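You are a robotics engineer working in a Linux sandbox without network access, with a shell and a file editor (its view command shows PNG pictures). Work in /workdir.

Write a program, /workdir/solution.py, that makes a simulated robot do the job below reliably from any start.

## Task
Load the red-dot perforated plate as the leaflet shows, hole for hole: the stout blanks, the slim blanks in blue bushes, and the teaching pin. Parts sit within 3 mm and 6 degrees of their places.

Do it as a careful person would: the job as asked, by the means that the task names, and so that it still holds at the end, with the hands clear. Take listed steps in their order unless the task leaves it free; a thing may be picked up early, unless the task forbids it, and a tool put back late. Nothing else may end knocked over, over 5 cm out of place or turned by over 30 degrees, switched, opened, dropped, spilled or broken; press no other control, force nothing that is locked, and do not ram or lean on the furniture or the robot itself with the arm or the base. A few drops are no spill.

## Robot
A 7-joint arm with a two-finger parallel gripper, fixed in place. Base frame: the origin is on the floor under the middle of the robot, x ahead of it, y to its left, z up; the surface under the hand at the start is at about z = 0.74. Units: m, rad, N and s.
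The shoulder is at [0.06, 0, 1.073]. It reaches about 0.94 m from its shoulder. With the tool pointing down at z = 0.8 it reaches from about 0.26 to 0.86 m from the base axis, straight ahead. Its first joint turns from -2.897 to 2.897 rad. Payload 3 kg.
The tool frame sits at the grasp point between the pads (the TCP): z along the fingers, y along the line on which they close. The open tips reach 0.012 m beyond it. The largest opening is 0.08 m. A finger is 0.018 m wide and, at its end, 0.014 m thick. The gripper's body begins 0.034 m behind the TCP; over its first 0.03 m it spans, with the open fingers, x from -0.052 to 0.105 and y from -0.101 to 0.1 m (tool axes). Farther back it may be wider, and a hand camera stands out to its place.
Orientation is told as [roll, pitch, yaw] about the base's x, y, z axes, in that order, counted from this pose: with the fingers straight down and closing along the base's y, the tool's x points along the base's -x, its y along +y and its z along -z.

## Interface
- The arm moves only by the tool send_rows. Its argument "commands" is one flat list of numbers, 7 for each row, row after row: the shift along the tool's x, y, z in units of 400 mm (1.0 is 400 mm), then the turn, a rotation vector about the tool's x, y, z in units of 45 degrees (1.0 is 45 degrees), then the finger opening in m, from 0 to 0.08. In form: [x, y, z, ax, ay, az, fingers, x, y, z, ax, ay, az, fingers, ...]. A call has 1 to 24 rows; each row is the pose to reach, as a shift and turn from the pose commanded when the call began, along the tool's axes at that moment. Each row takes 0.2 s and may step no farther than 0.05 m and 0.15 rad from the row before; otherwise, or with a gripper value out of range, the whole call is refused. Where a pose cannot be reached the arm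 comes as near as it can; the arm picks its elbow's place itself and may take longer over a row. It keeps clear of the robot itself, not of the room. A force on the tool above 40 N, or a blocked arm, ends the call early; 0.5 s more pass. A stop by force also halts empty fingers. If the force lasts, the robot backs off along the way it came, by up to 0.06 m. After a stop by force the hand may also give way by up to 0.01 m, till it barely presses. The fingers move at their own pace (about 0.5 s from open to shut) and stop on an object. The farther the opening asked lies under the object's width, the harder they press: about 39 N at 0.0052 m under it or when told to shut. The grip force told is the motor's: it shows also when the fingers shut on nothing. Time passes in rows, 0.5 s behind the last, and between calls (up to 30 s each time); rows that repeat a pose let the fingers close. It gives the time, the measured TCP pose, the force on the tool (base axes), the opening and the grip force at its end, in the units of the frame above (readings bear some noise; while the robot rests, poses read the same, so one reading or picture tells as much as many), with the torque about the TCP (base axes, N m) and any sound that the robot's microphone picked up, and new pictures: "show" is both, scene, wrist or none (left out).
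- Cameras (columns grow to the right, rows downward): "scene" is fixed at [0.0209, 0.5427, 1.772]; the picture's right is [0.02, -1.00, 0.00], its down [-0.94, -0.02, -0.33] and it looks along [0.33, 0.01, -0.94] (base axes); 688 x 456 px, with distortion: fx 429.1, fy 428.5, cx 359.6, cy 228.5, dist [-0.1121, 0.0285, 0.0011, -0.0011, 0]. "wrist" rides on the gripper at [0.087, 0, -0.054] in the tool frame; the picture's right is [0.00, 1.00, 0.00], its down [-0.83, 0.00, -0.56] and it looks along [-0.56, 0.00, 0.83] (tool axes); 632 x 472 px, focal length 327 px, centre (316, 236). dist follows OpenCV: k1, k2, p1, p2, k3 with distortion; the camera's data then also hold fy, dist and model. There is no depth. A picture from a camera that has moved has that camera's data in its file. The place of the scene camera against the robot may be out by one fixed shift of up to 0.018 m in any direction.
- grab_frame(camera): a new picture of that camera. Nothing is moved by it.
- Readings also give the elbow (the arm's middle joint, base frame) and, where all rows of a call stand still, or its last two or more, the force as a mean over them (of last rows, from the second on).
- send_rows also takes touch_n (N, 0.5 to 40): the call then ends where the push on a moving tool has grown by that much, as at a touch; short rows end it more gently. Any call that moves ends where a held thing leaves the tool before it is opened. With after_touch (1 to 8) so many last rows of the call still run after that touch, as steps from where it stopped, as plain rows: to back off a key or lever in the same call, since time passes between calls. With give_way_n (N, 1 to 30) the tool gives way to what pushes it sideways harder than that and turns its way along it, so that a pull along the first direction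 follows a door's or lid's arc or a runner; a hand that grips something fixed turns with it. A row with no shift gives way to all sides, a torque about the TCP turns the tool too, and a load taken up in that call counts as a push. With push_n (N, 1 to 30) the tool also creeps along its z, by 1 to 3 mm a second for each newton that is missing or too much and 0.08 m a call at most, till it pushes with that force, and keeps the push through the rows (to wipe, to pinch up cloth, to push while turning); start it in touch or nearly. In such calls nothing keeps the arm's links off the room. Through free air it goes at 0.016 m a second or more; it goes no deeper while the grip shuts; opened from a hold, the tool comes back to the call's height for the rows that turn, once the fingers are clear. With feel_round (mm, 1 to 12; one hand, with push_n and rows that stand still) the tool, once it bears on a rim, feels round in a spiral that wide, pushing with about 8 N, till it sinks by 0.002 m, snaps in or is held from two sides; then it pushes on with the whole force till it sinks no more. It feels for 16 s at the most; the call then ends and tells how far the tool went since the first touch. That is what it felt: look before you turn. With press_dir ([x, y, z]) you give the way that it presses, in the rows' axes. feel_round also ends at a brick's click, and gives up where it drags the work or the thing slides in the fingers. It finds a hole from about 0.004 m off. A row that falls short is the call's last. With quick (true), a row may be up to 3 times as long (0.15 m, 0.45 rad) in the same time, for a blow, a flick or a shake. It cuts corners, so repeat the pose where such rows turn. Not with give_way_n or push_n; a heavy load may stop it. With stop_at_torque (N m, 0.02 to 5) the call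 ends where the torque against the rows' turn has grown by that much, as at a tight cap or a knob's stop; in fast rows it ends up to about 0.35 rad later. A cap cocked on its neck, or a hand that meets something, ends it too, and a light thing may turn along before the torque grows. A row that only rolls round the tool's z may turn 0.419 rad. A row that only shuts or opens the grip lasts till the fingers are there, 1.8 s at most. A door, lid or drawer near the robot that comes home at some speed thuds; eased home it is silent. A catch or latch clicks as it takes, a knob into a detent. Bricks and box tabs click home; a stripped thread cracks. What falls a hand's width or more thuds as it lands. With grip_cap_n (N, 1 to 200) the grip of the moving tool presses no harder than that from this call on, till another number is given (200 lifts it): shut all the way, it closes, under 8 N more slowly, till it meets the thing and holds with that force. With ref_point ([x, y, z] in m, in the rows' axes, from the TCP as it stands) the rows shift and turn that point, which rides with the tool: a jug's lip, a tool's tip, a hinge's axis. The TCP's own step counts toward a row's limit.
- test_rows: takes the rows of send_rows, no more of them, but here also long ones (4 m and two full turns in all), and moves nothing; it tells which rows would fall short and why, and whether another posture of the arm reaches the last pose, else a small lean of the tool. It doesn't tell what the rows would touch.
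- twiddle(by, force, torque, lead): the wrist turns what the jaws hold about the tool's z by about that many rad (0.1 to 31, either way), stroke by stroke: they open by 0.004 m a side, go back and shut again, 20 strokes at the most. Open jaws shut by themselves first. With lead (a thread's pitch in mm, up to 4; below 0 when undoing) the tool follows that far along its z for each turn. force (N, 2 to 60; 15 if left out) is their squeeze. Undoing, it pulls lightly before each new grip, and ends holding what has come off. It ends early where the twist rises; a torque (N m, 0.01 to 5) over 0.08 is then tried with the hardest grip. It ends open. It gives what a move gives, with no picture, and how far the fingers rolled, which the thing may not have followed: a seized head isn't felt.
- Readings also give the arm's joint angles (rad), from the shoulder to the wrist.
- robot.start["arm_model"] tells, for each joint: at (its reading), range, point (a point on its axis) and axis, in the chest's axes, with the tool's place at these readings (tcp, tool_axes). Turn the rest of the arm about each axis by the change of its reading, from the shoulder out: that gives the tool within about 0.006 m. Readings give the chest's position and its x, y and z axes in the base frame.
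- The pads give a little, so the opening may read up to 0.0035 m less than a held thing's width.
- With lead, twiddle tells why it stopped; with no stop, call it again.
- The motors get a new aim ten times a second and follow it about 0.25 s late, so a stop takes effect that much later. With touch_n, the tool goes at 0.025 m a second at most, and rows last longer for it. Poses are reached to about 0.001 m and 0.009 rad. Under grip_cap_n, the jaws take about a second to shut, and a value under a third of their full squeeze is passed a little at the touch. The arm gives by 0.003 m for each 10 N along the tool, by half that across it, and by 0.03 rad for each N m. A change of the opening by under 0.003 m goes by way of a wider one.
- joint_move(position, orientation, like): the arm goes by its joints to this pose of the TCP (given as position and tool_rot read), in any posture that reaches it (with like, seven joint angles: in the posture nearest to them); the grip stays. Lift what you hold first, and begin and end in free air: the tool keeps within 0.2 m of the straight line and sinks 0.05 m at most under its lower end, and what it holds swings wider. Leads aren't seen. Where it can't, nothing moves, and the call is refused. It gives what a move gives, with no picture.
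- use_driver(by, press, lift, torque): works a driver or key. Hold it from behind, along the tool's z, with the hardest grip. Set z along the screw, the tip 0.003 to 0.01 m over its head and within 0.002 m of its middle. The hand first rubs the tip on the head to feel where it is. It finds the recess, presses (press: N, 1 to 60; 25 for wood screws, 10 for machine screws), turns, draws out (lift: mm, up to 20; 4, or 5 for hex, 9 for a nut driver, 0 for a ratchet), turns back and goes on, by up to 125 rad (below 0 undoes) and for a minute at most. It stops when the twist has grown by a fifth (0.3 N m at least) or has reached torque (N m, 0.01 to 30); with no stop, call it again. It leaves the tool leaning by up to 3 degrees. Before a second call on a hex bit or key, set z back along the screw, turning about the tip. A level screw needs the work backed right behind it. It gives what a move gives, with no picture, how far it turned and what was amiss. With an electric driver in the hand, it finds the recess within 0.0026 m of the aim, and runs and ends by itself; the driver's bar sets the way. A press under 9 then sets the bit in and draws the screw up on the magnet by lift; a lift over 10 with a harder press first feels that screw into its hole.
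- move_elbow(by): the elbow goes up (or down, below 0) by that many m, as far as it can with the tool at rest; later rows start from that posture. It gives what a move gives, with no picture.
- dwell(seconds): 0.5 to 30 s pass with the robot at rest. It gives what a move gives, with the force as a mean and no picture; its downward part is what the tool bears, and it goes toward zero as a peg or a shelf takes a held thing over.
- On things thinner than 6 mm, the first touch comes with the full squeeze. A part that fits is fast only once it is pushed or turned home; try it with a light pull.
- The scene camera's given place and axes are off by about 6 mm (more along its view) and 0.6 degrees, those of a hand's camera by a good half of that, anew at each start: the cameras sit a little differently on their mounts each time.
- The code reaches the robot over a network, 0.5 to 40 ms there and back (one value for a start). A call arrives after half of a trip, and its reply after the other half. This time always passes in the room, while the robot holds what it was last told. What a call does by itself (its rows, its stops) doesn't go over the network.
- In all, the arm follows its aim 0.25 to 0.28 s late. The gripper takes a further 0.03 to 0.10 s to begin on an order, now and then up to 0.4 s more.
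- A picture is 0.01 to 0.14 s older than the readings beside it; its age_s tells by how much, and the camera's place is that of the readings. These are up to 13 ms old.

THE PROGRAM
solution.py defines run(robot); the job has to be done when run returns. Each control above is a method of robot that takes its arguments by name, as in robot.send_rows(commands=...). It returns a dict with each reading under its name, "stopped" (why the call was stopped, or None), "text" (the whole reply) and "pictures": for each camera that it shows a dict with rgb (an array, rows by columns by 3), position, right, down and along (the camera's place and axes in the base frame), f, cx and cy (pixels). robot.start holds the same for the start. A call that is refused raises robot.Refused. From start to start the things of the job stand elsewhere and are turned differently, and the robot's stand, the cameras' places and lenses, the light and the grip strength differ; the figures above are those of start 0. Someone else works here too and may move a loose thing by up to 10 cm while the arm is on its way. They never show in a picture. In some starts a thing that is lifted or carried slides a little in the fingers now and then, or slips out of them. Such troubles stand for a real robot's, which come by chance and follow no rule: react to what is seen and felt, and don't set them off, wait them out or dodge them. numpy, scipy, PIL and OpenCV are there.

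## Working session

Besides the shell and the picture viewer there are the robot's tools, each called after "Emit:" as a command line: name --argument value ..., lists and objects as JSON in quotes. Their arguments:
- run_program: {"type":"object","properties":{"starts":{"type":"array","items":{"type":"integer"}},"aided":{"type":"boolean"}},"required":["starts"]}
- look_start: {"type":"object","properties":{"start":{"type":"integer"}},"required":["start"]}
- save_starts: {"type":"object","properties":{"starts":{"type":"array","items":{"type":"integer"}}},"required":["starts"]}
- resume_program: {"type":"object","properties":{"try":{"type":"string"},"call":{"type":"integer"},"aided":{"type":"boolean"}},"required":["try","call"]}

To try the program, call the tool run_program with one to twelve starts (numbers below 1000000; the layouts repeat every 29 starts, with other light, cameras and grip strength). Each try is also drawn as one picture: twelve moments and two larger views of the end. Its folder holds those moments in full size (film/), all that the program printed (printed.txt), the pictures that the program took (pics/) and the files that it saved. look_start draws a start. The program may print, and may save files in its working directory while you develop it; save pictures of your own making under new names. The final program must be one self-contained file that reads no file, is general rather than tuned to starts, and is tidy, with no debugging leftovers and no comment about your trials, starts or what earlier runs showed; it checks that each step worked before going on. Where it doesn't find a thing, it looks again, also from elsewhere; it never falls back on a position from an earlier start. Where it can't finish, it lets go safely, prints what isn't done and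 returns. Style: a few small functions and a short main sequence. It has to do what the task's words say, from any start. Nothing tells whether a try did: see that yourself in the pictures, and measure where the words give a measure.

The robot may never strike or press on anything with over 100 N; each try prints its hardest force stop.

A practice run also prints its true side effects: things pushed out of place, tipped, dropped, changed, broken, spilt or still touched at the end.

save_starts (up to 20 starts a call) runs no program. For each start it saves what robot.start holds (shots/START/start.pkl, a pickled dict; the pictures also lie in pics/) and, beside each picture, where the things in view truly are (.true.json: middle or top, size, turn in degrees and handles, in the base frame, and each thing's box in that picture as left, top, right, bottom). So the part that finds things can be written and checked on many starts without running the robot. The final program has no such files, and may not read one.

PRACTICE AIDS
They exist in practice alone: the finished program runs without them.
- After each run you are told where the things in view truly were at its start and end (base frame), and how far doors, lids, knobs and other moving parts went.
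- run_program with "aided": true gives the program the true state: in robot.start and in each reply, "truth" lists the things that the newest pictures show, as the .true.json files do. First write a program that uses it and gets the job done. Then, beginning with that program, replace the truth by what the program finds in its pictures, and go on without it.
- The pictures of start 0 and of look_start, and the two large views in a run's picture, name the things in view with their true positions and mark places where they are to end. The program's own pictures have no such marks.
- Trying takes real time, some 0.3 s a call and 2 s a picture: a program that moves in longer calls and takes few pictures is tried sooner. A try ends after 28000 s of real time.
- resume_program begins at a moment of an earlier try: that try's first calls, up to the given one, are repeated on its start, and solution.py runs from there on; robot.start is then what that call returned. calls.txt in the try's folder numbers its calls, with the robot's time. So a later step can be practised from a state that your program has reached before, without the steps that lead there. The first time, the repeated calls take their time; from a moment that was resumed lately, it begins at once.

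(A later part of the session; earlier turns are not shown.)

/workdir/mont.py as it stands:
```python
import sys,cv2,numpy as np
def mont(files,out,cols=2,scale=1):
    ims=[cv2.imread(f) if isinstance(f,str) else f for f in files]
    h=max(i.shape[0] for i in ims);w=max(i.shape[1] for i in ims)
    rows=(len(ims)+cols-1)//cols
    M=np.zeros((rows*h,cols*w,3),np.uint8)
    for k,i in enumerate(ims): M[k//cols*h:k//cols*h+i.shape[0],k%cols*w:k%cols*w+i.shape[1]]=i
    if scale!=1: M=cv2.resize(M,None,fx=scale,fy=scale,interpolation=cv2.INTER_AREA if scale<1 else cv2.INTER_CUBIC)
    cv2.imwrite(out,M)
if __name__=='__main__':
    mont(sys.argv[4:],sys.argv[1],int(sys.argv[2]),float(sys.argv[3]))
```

View /workdir/tmp/a.png

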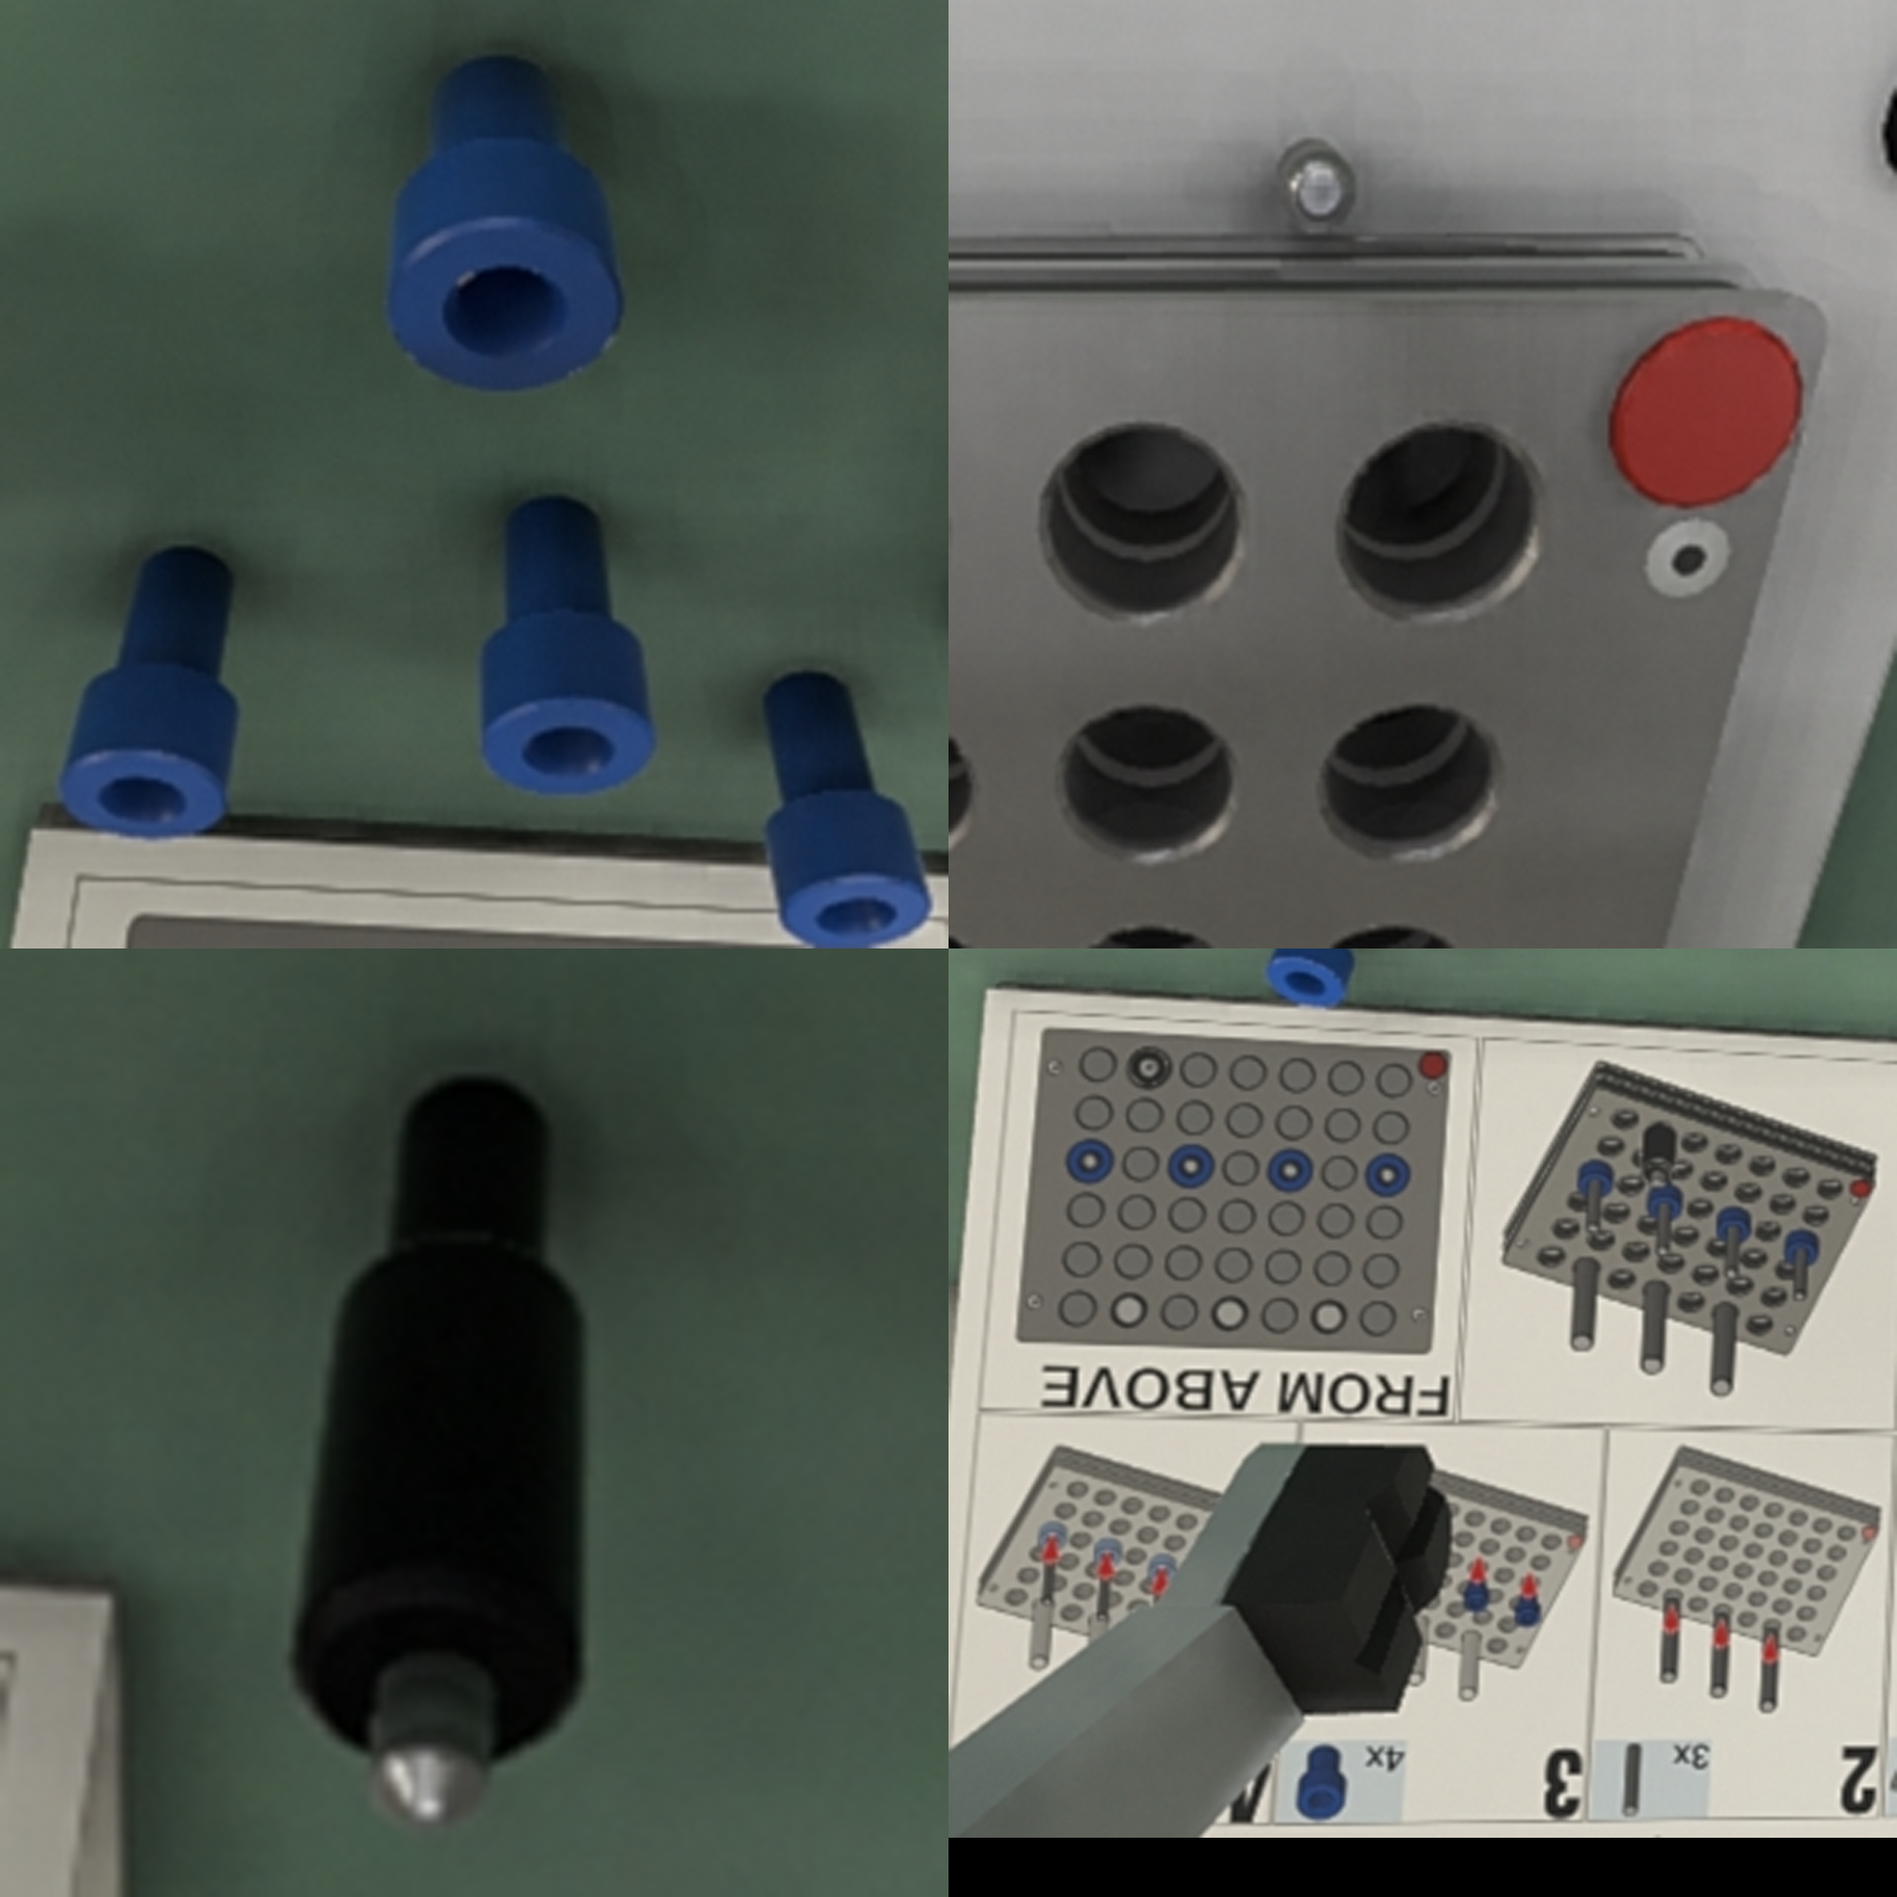

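```bash
cd /workdir; cat > t1.py <<'E'
import pickle,numpy as np,cv2
from mont import mont
from scipy.spatial.transform import Rotation as Rot
L=pickle.load(open('runs/004_start4/log.pkl','rb'))
R0=np.diag([-1.,1,-1])
outs=[]
for last,r in L:
    if 'wrist' not in r['pictures']: continue
    p=r['pictures']['wrist']
    R=Rot.from_euler('xyz',last['tool_rot']).as_matrix()@R0
    C=np.array([p['right'],p['down'],p['along']])
    print(np.round(R.T@(p['position']-np.array(last['position'])),4),np.round(Rot.from_matrix(R.T@C.T).as_rotvec(),4),p['age_s'],p['f'],p.keys() if not outs else '')
    xs=np.arange(-.13,.13,.0003);X,Y=np.meshgrid(0.655-xs,-0.065-xs,indexing='ij')
    P=np.stack([X,Y,X*0+0.782],-1)
    c=(P-p['position'])@C.T
    outs.append(cv2.remap(p['rgb'][...,::-1].copy(),(p['f']*c[...,0]/c[...,2]+p['cx']).astype('f4'),(p['f']*c[...,1]/c[...,2]+p['cy']).astype('f4'),cv2.INTER_CUBIC))
mont(outs[1:5],'tmp/a.png',2)
E
python3 t1.py
```

```text
[ 0.0863  0.0001 -0.0535] [-0.4674 -0.4687  1.5182] 0.047 327.2 dict_keys(['position', 'right', 'down', 'along', 'f', 'cx', 'cy', 'age_s', 'rgb'])
[ 0.0862  0.0005 -0.0539] [-0.4677 -0.4691  1.5192] 0.038 327.2 
[ 0.0861  0.0004 -0.0534] [-0.468  -0.4696  1.5186] 0.029 327.2 
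[ 0.0859  0.0006 -0.0537] [-0.4683 -0.4678  1.5189] 0.034 327.2 
[ 0.0862  0.0001 -0.0539] [-0.4673 -0.468   1.5193] 0.031 327.2 
[ 0.086   0.0003 -0.0534] [-0.4683 -0.4673  1.5194] 0.02 327.2 
[ 0.0861  0.0005 -0.0539] [-0.4672 -0.4699  1.5186] 0.023 327.2 
[ 0.0862  0.0003 -0.0539] [-0.4678 -0.4684  1.518 ] 0.048 327.2 
[ 0.0862  0.0005 -0.0534] [-0.4682 -0.4687  1.5185] 0.023 327.2 
[ 0.0861  0.0005 -0.0536] [-0.4681 -0.4684  1.5197] 0.036 327.2 
[ 0.0863  0.0002 -0.0536] [-0.4679 -0.4692  1.5181] 0.041 327.2 
[ 0.0861  0.0002 -0.0534] [-0.468  -0.4698  1.5191] 0.021 327.2 
```

View /workdir/tmp/a.png

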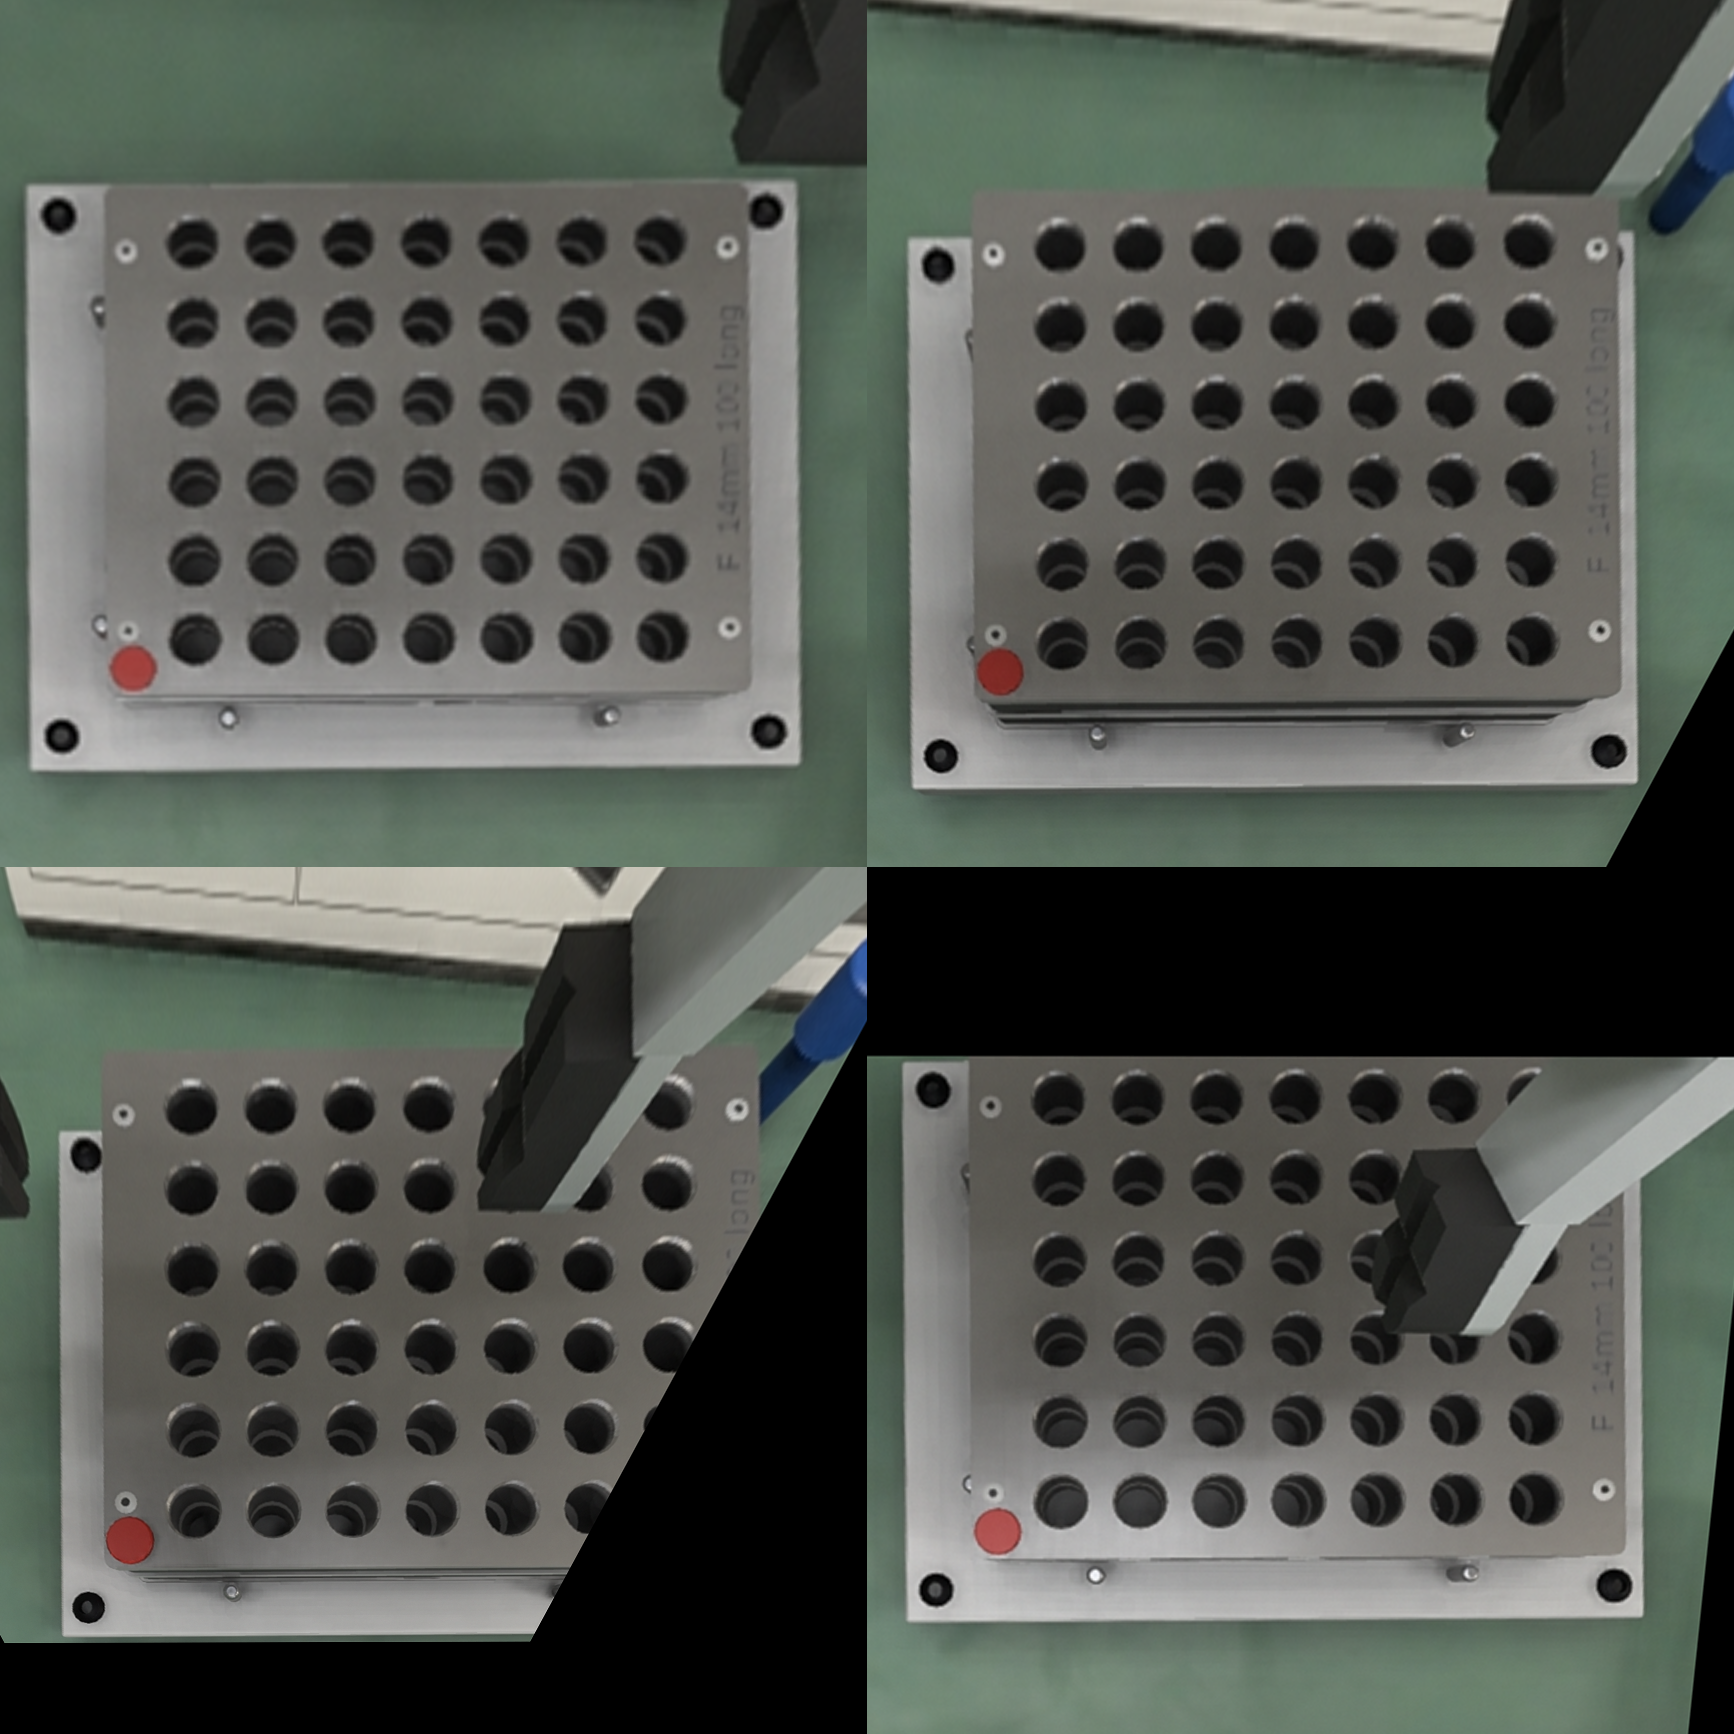

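```bash
cd /workdir; cat > t2.py <<'E'
import pickle,numpy as np,cv2,sys
from mont import mont
from scipy.spatial.transform import Rotation as Rot
from scipy.optimize import least_squares
L=pickle.load(open('runs/004_start4/log.pkl','rb'))
V=[r['pictures']['wrist'] for l,r in L if 'wrist' in r['pictures']][:7]
def pose(v,m):
    C=np.array([v['right'],v['down'],v['along']]); C=Rot.from_matrix(C).as_matrix()
    return v['position']+C.T@m[:3],Rot.from_rotvec(m[3:6]).as_matrix()@C
def proj(v,m,P):
    p,C=pose(v,m);c=(P-p)@C.T
    return np.stack([v['f']*(1+m[6])*c[...,0]/c[...,2]+v['cx']+m[7],v['f']*(1+m[6])*c[...,1]/c[...,2]+v['cy']+m[8]],-1)
def samp(im,uv): 
    s=uv.shape[:-1];uv=uv.reshape(-1,s[-1],2).astype('f4')
    return cv2.remap(im,uv[...,0],uv[...,1],cv2.INTER_LINEAR,borderValue=np.nan).reshape(s)
G=np.array([(i-3,j-2.5) for j in range(6) for i in range(7)])
def holes(q):
    c,s=np.cos(q[3]),np.sin(q[3]); g=G*q[4:6]
    return np.c_[q[0]+c*g[:,0]-s*g[:,1],q[1]+s*g[:,0]+c*g[:,1],np.full(42,q[2])]
an=np.arange(32)*np.pi/16;U=np.c_[np.cos(an),np.sin(an),0*an]
def meas(v,m,q,w):
    g=cv2.GaussianBlur(v['rgb'].astype('f4').mean(2),(0,0),0.6)
    H=holes(q);rr=0.0075+np.linspace(-w,w,41)
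    P=H[:,None,None]+U[None,:,None]*rr[None,None,:,None]
    I=samp(g,proj(v,m,P)); 
    ref=np.median(I[:,:,-1],axis=1)[:,None,None]
    D=np.diff(np.minimum(I,ref),axis=2)
    k=np.nan_to_num(D).argmax(2)
    W=np.maximum(D,0)**2*(abs(np.arange(40)-k[...,None])<=0.0007/(w/20))
    r=(W*(rr[1:]+rr[:-1])/2).sum(2)/(W.sum(2)+1e-9)
    out=[]
    for h in range(42):
        if np.isnan(r[h]).any(): continue
        A=np.c_[U[:,:2],np.ones(32)];wt=np.ones(32)
        for _ in range(6):
            x=np.linalg.lstsq(A*wt[:,None],r[h]*wt,rcond=None)[0];e=A@x-r[h];wt=1/np.sqrt(1+(e/0.0002)**2)
        if np.mean(abs(e)<0.0005)>0.8 and abs(x[2]-0.0075)<0.0008: out.append((h,*proj(v,m,H[h]+[x[0],x[1],0]),x[2],np.median(abs(e))))
    return np.array(out)
for free in ([0,1,2,3,4,5,9,10,11,12,13,14],[0,1,2,3,4,5,7,8,9,10,11,12,13,14],list(range(15))):
  x=np.r_[np.zeros(9),0.656,-0.063,0.782,-np.pi/2,0.0235,0.0235]
  for w in (0.004,0.003,0.002,0.002):
    M=[meas(v,x[:9],x[9:],w) for v in V]
    def res(z):
        y=x.copy();y[free]=z
        return np.concatenate([(proj(v,y[:9],holes(y[9:])[o[:,0].astype(int)])-o[:,1:3]).ravel() for v,o in zip(V,M) if len(o)])
    s=least_squares(res,x[free],loss='soft_l1',f_scale=0.3,x_scale='jac');x[free]=s.x
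  print([len(o) for o in M],np.round(x,5),np.sqrt(np.mean(s.fun**2)),[np.round(np.median(o[:,3])*1e3,2) for o in M])
  print([np.round((proj(v,x[:9],holes(x[9:])[o[:,0].astype(int)])-o[:,1:3]).mean(0),2) for v,o in zip(V,M)])
E
python3 t2.py
```

```text
[29, 38, 41, 32, 35, 27, 18] [ 9.30000e-04  2.13000e-03  8.21000e-03  2.13000e-03 -3.10000e-04
 -6.15000e-03  0.00000e+00  0.00000e+00  0.00000e+00  6.55520e-01
 -6.15600e-02  7.79710e-01 -1.57028e+00  2.29400e-02  2.33700e-02] 0.21759583895060963 [np.float64(7.15), np.float64(7.36), np.float64(7.17), np.float64(7.16), np.float64(7.33), np.float64(7.25), np.float64(7.17)]
[array([0.19, 0.25]), array([-0.06, -0.23]), array([0.06, 0.09]), array([-0.21, -0.01]), array([ 0.18, -0.02]), array([ 0.  , -0.16]), array([-0.24,  0.14])]
[23, 39, 41, 32, 35, 27, 17] [ 1.25500e-02  1.60000e-03  8.28000e-03 -6.80000e-04  3.45000e-03
 -5.89000e-03  0.00000e+00 -1.37143e+00 -9.09700e-01  6.55160e-01
 -4.99600e-02  7.79240e-01 -1.56965e+00  2.29900e-02  2.34000e-02] 0.18116082338365888 [np.float64(7.24), np.float64(7.37), np.float64(7.16), np.float64(7.16), np.float64(7.32), np.float64(7.26), np.float64(7.15)]
[array([0.11, 0.27]), array([-0.14, -0.18]), array([0.05, 0.03]), array([-0.09,  0.  ]), array([ 0.19, -0.01]), array([-0.05, -0.11]), array([-0.04,  0.17])]
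[30, 42, 41, 32, 35, 27, 19] [ 1.07700e-02  1.51000e-03  7.90000e-03 -4.10000e-04  2.62000e-03
 -5.85000e-03  1.99000e-03 -1.02241e+00 -8.87830e-01  6.55100e-01
 -5.17700e-02  7.79240e-01 -1.56964e+00  2.29800e-02  2.34000e-02] 0.1773833251789919 [np.float64(7.16), np.float64(7.32), np.float64(7.2), np.float64(7.17), np.float64(7.33), np.float64(7.27), np.float64(7.15)]
[array([0.08, 0.2 ]), array([-0.12, -0.18]), array([0.02, 0.04]), array([-0.1 ,  0.02]), array([ 0.19, -0.02]), array([-0.03, -0.13]), array([-0.02,  0.13])]
```

```bash
cd /workdir; cat > ex.py <<'E'
import numpy as np, pickle, os, sys, time
from scipy.spatial.transform import Rotation as Rot
np.set_printoptions(precision=4,suppress=True,linewidth=200)
R0=np.diag([-1.,1,-1])
def Rof(rpy): return Rot.from_euler('xyz',rpy).as_matrix()@R0
CAM=np.array([0.087,0,-0.054]);AL=np.array([-0.563,0,0.8265])
class A:
    def __init__(s,robot): s.r=robot; s.last=robot.start; s.log=[]; s.cp=s.p; s.cR=s.R; s.g=s.last['opening']
    @property
    def p(s): return np.array(s.last['position'])
    @property
    def R(s): return Rof(s.last['tool_rot'])
    def go(s,p,rpy=None,g=None,step=0.04,hold=1,**k):
        p=np.array(p,float);R=s.cR if rpy is None else Rof(rpy)
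        if g is not None: s.g=min(g,0.08)
        while True:
            d=s.cR.T@(p-s.cp); w=Rot.from_matrix(s.cR.T@R).as_rotvec()
            n=int(max(1,np.ceil(np.linalg.norm(d)/step),np.ceil(np.linalg.norm(w)/0.13)))
            m=min(n,24-hold)
            rows=[[*(d*i/n/0.4),*(w*i/n/(np.pi/4)),min(s.g,0.08)] for i in range(1,m+1)]
            rows+=[rows[-1]]*hold
            s.last=s.r.send_rows(commands=[float(x) for r in rows for x in r],**k)
            s.cp=s.cp+s.cR@d*m/n; s.cR=s.cR@Rot.from_rotvec(w*m/n).as_matrix()
            if m==n or s.last['stopped']: break
        l=s.last
        print('t',l['time'],'go',p,'err mm',(s.p-s.cp)*1e3,'mrad',Rot.from_matrix(s.R@s.cR.T).as_rotvec().round(3)*1e3,'F',l['force'],l['moment'],'op',l['opening'],l['gripper_force'],l['stopped'])
        if l['stopped']: print(l['text']); s.cp=s.p;s.cR=s.R
    def by(s,d,**k): s.go(s.cp+d,**k)
    def pic(s,cam='wrist'):
        r=s.r.grab_frame(camera=cam); s.log.append((s.last,r)); return r
    def look(s,P,d,yaw,pitch):
        R=Rof([0,pitch,yaw]); s.go(np.array(P)-R@(CAM+d*AL),[0,pitch,yaw]); s.pic()
    def save(s): pickle.dump(s.log,open('log.pkl','wb'))
E
cat > solution.py <<'E'
import sys; sys.path.insert(0,'/workdir')
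from ex import *
def run(robot):
    a=A(robot)
    P=[0.655,-0.065,0.782]
    a.look(P,0.35,0,0.3)
    for d,y,p in [(0.24,0,0.5),(0.22,0,0),(0.24,-1.5,0.1),(0.24,-1.5,0.5),(0.24,-0.7,0.3),(0.24,0.7,0.3),(0.24,1.5,0.5),(0.24,1.5,0.1),(0.26,2.4,0.3),(0.28,3.0,0.4),(0.26,1.5,0.3),(0.2,0,0.3)]:
        a.look(P,d,y,p)
    a.go([0.6,0,0.95],[0,0,0])
    for i in range(3): a.by([0,0,0])
    for d in ([.0005,0,0],[.0005,0,0],[.0005,0,0],[-.0005,0,0],[-.0005,0,0],[-.0005,0,0],[0,.0005,0],[0,.0005,0],[0,.0005,0],[0,-.0005,0],[0,-.0005,0],[0,-.0005,0],[0,0,-.005],[0,0,-.005],[0,0,-.02],[0,0,.02],[0,0,-.02],[0,0,.02],[0,.1,0],[0,0,-.03],[0,0,-.01]):
        a.by(d)
    a.by([0,-.1,0],hold=0)
    a.by([0,0,0],hold=0)
    a.by([0,0,0],hold=10)
    print(a.last['text'])
    a.save()
E
```

```text
(no output)
```

Emit:
run_program --starts '[4]'

```text
start 4: the program ran to its end; ended at 59 s after 54 calls; force stops 0; side effects: none; picture: runs/005_start4/film.png
truly, at the start (base frame, m): stout carbide blank middle [0.622, 0.242, 0.796], turned 120.0 degrees; stout carbide blank middle [0.644, 0.204, 0.796], turned 120.0 degrees; stout carbide blank middle [0.665, 0.165, 0.796], turned 120.0 degrees; teaching pin middle [0.791, 0.118, 0.781], turned 115.0 degrees; reducing bush middle [0.654, -0.261, 0.756], turned -149.0 degrees; slim carbide blank middle [0.571, -0.261, 0.786], turned 79.0 degrees; reducing bush middle [0.768, -0.211, 0.756], turned 145.0 degrees; slim carbide blank middle [0.562, -0.304, 0.786], turned 79.0 degrees; reducing bush middle [0.725, -0.252, 0.756], turned -92.0 degrees; slim carbide blank middle [0.554, -0.347, 0.786], turned 79.0 degrees; reducing bush middle [0.736, -0.305, 0.756], turned -37.0 degrees; slim carbide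 blank middle [0.545, -0.391, 0.786], turned 79.0 degrees; wide blank holder middle [0.532, -0.321, 0.755], turned -101.0 degrees
truly, at the end (base frame, m): stout carbide blank middle [0.622, 0.242, 0.796], turned 120.0 degrees; stout carbide blank middle [0.644, 0.204, 0.796], turned 120.0 degrees; stout carbide blank middle [0.665, 0.165, 0.796], turned 120.0 degrees; teaching pin middle [0.791, 0.118, 0.781], turned 115.0 degrees; reducing bush middle [0.654, -0.261, 0.756], turned -149.0 degrees; slim carbide blank middle [0.571, -0.261, 0.786], turned 79.0 degrees; reducing bush middle [0.768, -0.211, 0.756], turned 145.0 degrees; slim carbide blank middle [0.562, -0.304, 0.786], turned 79.0 degrees; reducing bush middle [0.725, -0.252, 0.756], turned -92.0 degrees; slim carbide blank middle [0.554, -0.347, 0.786], turned 79.0 degrees; reducing bush middle [0.736, -0.305, 0.756], turned -37.0 degrees; slim carbide blank middle [0.545, -0.391, 0.786], turned 79.0 degrees; red-dot perforated plate middle [0.655, -0.065, 0.767], turned -90.0 degrees; narrow blank holder middle [0.633, 0.223, 0.755], turned -60.0 degrees; leaflet middle [0.917, -0.14, 0.873], turned -96.0 degrees; wide blank holder middle [0.532, -0.321, 0.755], turned -101.0 degrees
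.0015 0.95  ] err mm [-0.   0.  -0.3] mrad [ 0.  2. -2.] F [-0.7, 1.8, 0.0] [-0.03, 0.01, 0.01] op 0.08 0.1 None
t 43.2 go [0.6   0.001 0.95 ] err mm [-0.   0.5 -0.3] mrad [ 0.  2. -2.] F [-0.3, -0.7, 0.2] [0.03, -0.01, -0.04] op 0.08 0.2 None
t 44.1 go [0.6    0.0005 0.95  ] err mm [-0.   1.  -0.3] mrad [ 0.  2. -2.] F [0.1, -0.2, -0.1] [0.02, -0.02, 0.01] op 0.08 0.0 None
t 45.0 go [ 0.6  -0.    0.95] err mm [-0.1  0.2  0. ] mrad [ 0.  2. -2.] F [-0.2, -0.1, -0.8] [-0.02, 0.04, -0.01] op 0.08 0.0 None
t 45.9 go [ 0.6   -0.     0.945] err mm [-0.1  0.1 -0.2] mrad [ 0.  2. -2.] F [0.1, -0.1, -0.2] [0.01, -0.03, -0.03] op 0.08 0.0 None
t 46.9 go [ 0.6  -0.    0.94] err mm [-0.   0.   0.2] mrad [ 0.  2. -2.] F [0.4, 0.2, -0.1] [-0.03, 0.02, 0.02] op 0.08 0.1 None
t 47.8 go [ 0.6  -0.    0.92] err mm [-0.3 -0.6  0.5] mrad [ 0.  2. -2.] F [0.9, -0.7, 0.0] [0.04, 0.05, 0.01] op 0.08 0.0 None
t 48.7 go [ 0.6  -0.    0.94] err mm [-0.3 -0.6 -0.9] mrad [ 0.  2. -2.] F [-0.1, 0.6, 0.2] [-0.01, 0.03, 0.02] op 0.08 0.2 None
t 49.6 go [ 0.6  -0.    0.92] err mm [-0.  -0.6 -0.4] mrad [ 0.  2. -2.] F [0.7, -0.4, -0.4] [0.0, -0.01, -0.01] op 0.08 0.2 None
t 50.6 go [ 0.6  -0.    0.94] err mm [-0.   0.   0.4] mrad [ 0.  2. -2.] F [0.2, 0.3, 0.1] [0.03, 0.0, -0.01] op 0.08 0.1 None
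t 52.1 go [0.6  0.1  0.94] err mm [-1.  -0.1  0. ] mrad [ 0.  2. -2.] F [0.1, 0.6, -1.4] [0.03, -0.01, 0.02] op 0.08 0.1 None
t 53.0 go [0.6  0.1  0.91] err mm [-0.8 -0.8  0.3] mrad [ 0.  2. -2.] F [1.0, -0.1, -0.5] [-0.04, 0.02, 0.02] op 0.08 0.1 None
t 53.9 go [0.6 0.1 0.9] err mm [-0.9 -0.9 -0.8] mrad [ 0.  2. -2.] F [1.1, -0.1, 0.2] [-0.01, -0.02, 0.03] op 0.08 0.2 None
t 55.2 go [ 0.6 -0.   0.9] err mm [ 0.6 -0.5  0.5] mrad [ 1.  2. -2.] F [-0.6, 0.5, -0.4] [-0.05, 0.01, -0.03] op 0.08 0.1 None
t 55.9 go [ 0.6 -0.   0.9] err mm [ 0.6 -0.5  0.4] mrad [ 0.  2. -2.] F [0.1, -0.5, 0.1] [0.0, -0.01, 0.01] op 0.08 0.1 None
t 58.6 go [ 0.6 -0.   0.9] err mm [ 0.6 -0.5  0.4] mrad [ 0.  2. -2.] F [-0.1, -0.4, -0.6] [-0.01, 0.0, 0.02] op 0.08 0.1 None
time: 58.6
position: [0.6006, -0.0005, 0.9004]
tool_rot: [0.0, 0.002, -0.002]
force: [-0.1, -0.4, -0.6]
mean force: [0.29, -0.02, 0.12]
moment: [-0.01, 0.0, 0.02]
opening: 0.08
gripper_force: 0.1
joint angles: [0.435, 0.257, -0.433, 2.25, 0.173, 0.667, -0.12]
elbow: [0.2131, 0.033, 1.3601]
joints allow a turn about the tool's z of: [2.793, -3.665]
chest position: [-0.0003, -0.0001, 1.0732]
chest axes: [[1.0, 0.0, 0.0], [0.0, 1.0, 0.0], [0.0, 0.0, 1.0]]
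```

```bash
cd /workdir; head -32 runs/005_start4/printed.txt; sed -i 's/004_start4/005_start4/; s/\[:7\]//' t2.py; python3 t2.py
```

```text
t 2.7 go [ 0.6194 -0.065   1.0393] err mm [-0.6937 -1.3    -1.6888] mrad [-4.  2. -3.] F [0.1, 0.3, 0.3] [0.0, 0.03, 0.03] op 0.08 0.1 None
t 4.3 go [ 0.682  -0.065   0.9318] err mm [ 0.3194  0.4    -0.2578] mrad [0. 2. 0.] F [0.7, 0.4, 0.2] [0.02, -0.04, 0.03] op 0.08 0.0 None
t 5.8 go [ 0.6181 -0.065   0.9098] err mm [-0.24 -0.7   0.37] mrad [ 3.  4. -0.] F [0.1, -0.2, -0.4] [0.01, -0.02, 0.01] op 0.08 0.1 None
t 8.9 go [ 0.6526 -0.0316  0.9304] err mm [ 0.6674  1.0162 -0.0428] mrad [-1. -0. -1.] F [-0.7, 0.1, 0.6] [0.0, -0.03, 0.02] op 0.08 0.1 None
t 10.5 go [ 0.6569 -0.0919  0.9318] err mm [-0.1085  1.813  -0.3578] mrad [-3. -3. -2.] F [-0.1, -0.1, 0.2] [0.03, 0.0, 0.0] op 0.08 0.1 None
t 12.7 go [ 0.6525 -0.0629  0.9341] err mm [-0.0688  0.368   0.1672] mrad [-2.  3. -1.] F [-0.2, -0.6, -0.3] [0.0, 0.02, -0.01] op 0.08 0.0 None
t 15.6 go [ 0.6525 -0.0671  0.9341] err mm [-0.1688  0.532  -0.6328] mrad [ 3. -4.  0.] F [1.1, 0.3, -0.2] [0.03, 0.04, 0.0] op 0.08 0.1 None
t 17.8 go [ 0.6569 -0.0381  0.9318] err mm [-0.1085  0.987   0.1422] mrad [-1.  2.  0.] F [-0.5, -0.5, 0.6] [0.02, 0.01, 0.01] op 0.08 0.1 None
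t 19.3 go [ 0.6526 -0.0984  0.9304] err mm [-0.1326 -0.1162  0.6572] mrad [-0. -5. -1.] F [0.6, -0.4, 0.4] [0.0, 0.03, 0.0] op 0.08 0.0 None
t 21.6 go [ 0.6618 -0.0712  0.9533] err mm [-0.2705  1.4019 -0.0521] mrad [-5. -1. -2.] F [0.7, 0.4, -0.3] [0.03, 0.0, 0.02] op 0.08 0.0 None
t 23.4 go [ 0.651  -0.0644  0.9729] err mm [-0.8134  0.5317 -0.3232] mrad [-2. -3. -1.] F [0.4, -0.4, -0.4] [-0.01, 0.01, -0.05] op 0.08 0.1 None
t 26.5 go [ 0.6544 -0.0742  0.9533] err mm [-0.3505  0.3586 -0.3521] mrad [-0. -4. -1.] F [-0.3, -0.8, -0.5] [0.02, 0.0, -0.02] op 0.08 0.0 None
t 29.7 go [ 0.6634 -0.065   0.8959] err mm [-1.2348  0.1     0.0057] mrad [-2.  4.  1.] F [0.6, 0.4, 0.1] [-0.03, -0.03, -0.01] op 0.08 0.0 None
t 31.1 go [0.6  0.   0.95] err mm [-1.   0.6  1. ] mrad [ 0.  2. -2.] F [0.5, 0.6, 0.0] [-0.01, 0.01, 0.01] op 0.08 0.1 None
t 32.1 go [ 0.6  -0.    0.95] err mm [-1.   0.7  0.7] mrad [ 0.  2. -2.] F [0.4, 1.1, -0.1] [0.0, -0.02, 0.01] op 0.08 0.1 None
t 33.0 go [ 0.6  -0.    0.95] err mm [-1.   0.7  0.7] mrad [ 0.  2. -2.] F [-0.3, 0.0, 0.6] [-0.03, -0.04, 0.0] op 0.08 0.1 None
t 33.9 go [ 0.6  -0.    0.95] err mm [-1.   0.7  0.7] mrad [ 0.  2. -2.] F [-0.9, -0.4, -0.6] [0.04, -0.01, -0.01] op 0.08 0.0 None
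t 34.8 go [ 0.6005 -0.      0.95  ] err mm [-0.8  0.2  0.6] mrad [ 0.  2. -2.] F [-0.8, -0.8, -0.5] [-0.01, 0.0, -0.02] op 0.08 0.1 None
t 35.8 go [ 0.601 -0.     0.95 ] err mm [-1.3  0.2  0.7] mrad [ 0.  2. -2.] F [0.0, 0.5, 0.9] [-0.01, 0.01, -0.01] op 0.08 0.0 None
t 36.7 go [ 0.6015 -0.      0.95  ] err mm [-0.8  0.  -0.3] mrad [ 0.  2. -2.] F [-0.4, -0.5, 0.1] [0.02, 0.01, -0.01] op 0.08 0.0 None
t 37.6 go [ 0.601 -0.     0.95 ] err mm [-0.3  0.1 -0.3] mrad [ 0.  2. -2.] F [0.4, 0.4, -0.2] [-0.01, -0.04, -0.05] op 0.08 0.0 None
t 38.5 go [ 0.6005 -0.      0.95  ] err mm [-0.5  0.4 -0.1] mrad [ 0.  2. -2.] F [-0.3, -0.5, -0.1] [-0.02, 0.02, 0.01] op 0.08 0.0 None
t 39.5 go [ 0.6  -0.    0.95] err mm [-0.   0.4 -0.2] mrad [ 0.  2. -2.] F [-0.1, -0.5, -0.4] [0.01, 0.03, 0.01] op 0.08 0.1 None
t 40.4 go [0.6    0.0005 0.95  ] err mm [-0.  -0.1 -0.2] mrad [ 0.  2. -2.] F [0.2, -0.1, -0.3] [0.01, 0.01, 0.0] op 0.08 0.2 None
t 41.3 go [0.6   0.001 0.95 ] err mm [-0.   0.5 -0.3] mrad [ 0.  2. -2.] F [-0.3, 1.2, 1.0] [0.02, 0.04, 0.0] op 0.08 0.0 None
t 42.2 go [0.6    0.0015 0.95  ] err mm [-0.   0.  -0.3] mrad [ 0.  2. -2.] F [-0.7, 1.8, 0.0] [-0.03, 0.01, 0.01] op 0.08 0.1 None
t 43.2 go [0.6   0.001 0.95 ] err mm [-0.   0.5 -0.3] mrad [ 0.  2. -2.] F [-0.3, -0.7, 0.2] [0.03, -0.01, -0.04] op 0.08 0.2 None
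t 44.1 go [0.6    0.0005 0.95  ] err mm [-0.   1.  -0.3] mrad [ 0.  2. -2.] F [0.1, -0.2, -0.1] [0.02, -0.02, 0.01] op 0.08 0.0 None
t 45.0 go [ 0.6  -0.    0.95] err mm [-0.1  0.2  0. ] mrad [ 0.  2. -2.] F [-0.2, -0.1, -0.8] [-0.02, 0.04, -0.01] op 0.08 0.0 None
t 45.9 go [ 0.6   -0.     0.945] err mm [-0.1  0.1 -0.2] mrad [ 0.  2. -2.] F [0.1, -0.1, -0.2] [0.01, -0.03, -0.03] op 0.08 0.0 None
t 46.9 go [ 0.6  -0.    0.94] err mm [-0.   0.   0.2] mrad [ 0.  2. -2.] F [0.4, 0.2, -0.1] [-0.03, 0.02, 0.02] op 0.08 0.1 None
t 47.8 go [ 0.6  -0.    0.92] err mm [-0.3 -0.6  0.5] mrad [ 0.  2. -2.] F [0.9, -0.7, 0.0] [0.04, 0.05, 0.01] op 0.08 0.0 None
[41, 42, 41, 42, 42, 42, 42, 42, 39, 42, 42, 42, 41] [-1.94000e-03  1.97000e-03  8.22000e-03  2.35000e-03  1.51000e-03
 -2.49000e-03  0.00000e+00  0.00000e+00  0.00000e+00  6.55620e-01
 -6.50200e-02  7.79250e-01 -1.56758e+00  2.30400e-02  2.34100e-02] 0.17113248969610387 [np.float64(7.45), np.float64(7.78), np.float64(7.26), np.float64(7.54), np.float64(7.68), np.float64(7.51), np.float64(7.56), np.float64(7.78), np.float64(7.57), np.float64(7.63), np.float64(7.65), np.float64(7.62), np.float64(7.48)]
[array([0.09, 0.02]), array([ 0.04, -0.14]), array([0.1 , 0.16]), array([-0.04, -0.07]), array([-0.11,  0.15]), array([ 0.12, -0.06]), array([-0.25, -0.13]), array([-0.17,  0.1 ]), array([-0.12, -0.09]), array([0.14, 0.02]), array([-0.04,  0.07]), array([ 0.06, -0.07]), array([0.13, 0.03])]
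[41, 42, 42, 42, 42, 42, 42, 42, 39, 42, 42, 41, 41] [-0.00194  0.00198  0.0082   0.00218  0.0022  -0.00327  0.      -0.23338
 -0.03675  0.65562 -0.06502  0.77924 -1.56837  0.02304  0.02342] 0.16998537928302201 [np.float64(7.43), np.float64(7.77), np.float64(7.24), np.float64(7.53), np.float64(7.68), np.float64(7.52), np.float64(7.53), np.float64(7.77), np.float64(7.6), np.float64(7.65), np.float64(7.65), np.float64(7.65), np.float64(7.44)]
[array([0.08, 0.02]), array([ 0.05, -0.13]), array([0.1 , 0.16]), array([-0.03, -0.06]), array([-0.1 ,  0.16]), array([ 0.12, -0.08]), array([-0.25, -0.14]), array([-0.17,  0.1 ]), array([-0.13, -0.08]), array([0.14, 0.03]), array([-0.03,  0.08]), array([ 0.07, -0.08]), array([0.12, 0.02])]
[41, 42, 40, 42, 42, 42, 42, 42, 39, 42, 42, 42, 42] [-1.96000e-03  2.00000e-03  8.19000e-03  1.70000e-04  1.85000e-03
 -2.65000e-03 -7.56000e-03 -1.20060e-01 -7.08570e-01  6.55630e-01
 -6.50200e-02  7.79290e-01 -1.56779e+00  2.32100e-02  2.35900e-02] 0.17042400204941804 [np.float64(7.49), np.float64(7.83), np.float64(7.32), np.float64(7.6), np.float64(7.73), np.float64(7.56), np.float64(7.61), np.float64(7.82), np.float64(7.65), np.float64(7.7), np.float64(7.7), np.float64(7.69), np.float64(7.53)]
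[array([0.07, 0.  ]), array([ 0.04, -0.14]), array([0.09, 0.16]), array([-0.02, -0.07]), array([-0.11,  0.14]), array([ 0.12, -0.05]), array([-0.26, -0.13]), array([-0.16,  0.11]), array([-0.12, -0.06]), array([0.15, 0.02]), array([-0.03,  0.07]), array([ 0.06, -0.06]), array([0.12, 0.01])]
```

```bash
cd /workdir; cat > t3.py <<'E'
exec(open('t2.py').read().split('for free in')[0])
np.set_printoptions(precision=5,suppress=True,linewidth=200)
x=np.array([-0.00194,0.00197,0.00822,0.00235,0.00151,-0.00249,0,0,0,0.65562,-0.06502,0.77925,-1.56758,0.02304,0.02341])
# triangulate red dot + screws
def ray(v,m,uv):
    p,C=pose(v,m);d=C.T@np.array([(uv[0]-v['cx'])/v['f'],(uv[1]-v['cy'])/v['f'],1]);return p,d/np.linalg.norm(d)
def tri(rs):
    A=sum(np.eye(3)-np.outer(d,d) for p,d in rs);b=sum((np.eye(3)-np.outer(d,d))@p for p,d in rs);return np.linalg.solve(A,b)
rs=[]
for v in V:
    im=v['rgb'].astype('f4');red=(im[...,0]-im[...,1])/(im[...,0]+10)
    u=proj(v,x,np.array([0.655-0.068,-0.065+0.088,0.782]));yy,xx=np.mgrid[:472,:632]
    w=np.clip((red-0.15)/0.3,0,1)*(np.hypot(xx-u[0],yy-u[1])<25)
    rs.append(ray(v,x,[(w*xx).sum()/w.sum(),(w*yy).sum()/w.sum()]))
print('red',tri(rs))
outs=[]
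for v in [V[2],V[4],V[10],V[12]]:
    xs=np.arange(-.05,.05,.0001);X,Y=np.meshgrid(0.62-xs,-0.015-xs,indexing='ij')
    uv=proj(v,x,np.stack([X,Y,X*0+0.7805],-1)).astype('f4')
    o=cv2.remap(v['rgb'][...,::-1].copy(),uv[...,0],uv[...,1],cv2.INTER_CUBIC)
    for h in holes(x[9:]): cv2.circle(o,(int((-0.015-h[1]+.05)*1e4),int((0.62-h[0]+.05)*1e4)),75,(0,255,0),1)
    outs.append(o)
mont(outs,'tmp/a.png',2)
E
python3 t3.py
```

```text
red [0.58806 0.022   0.78066]
```

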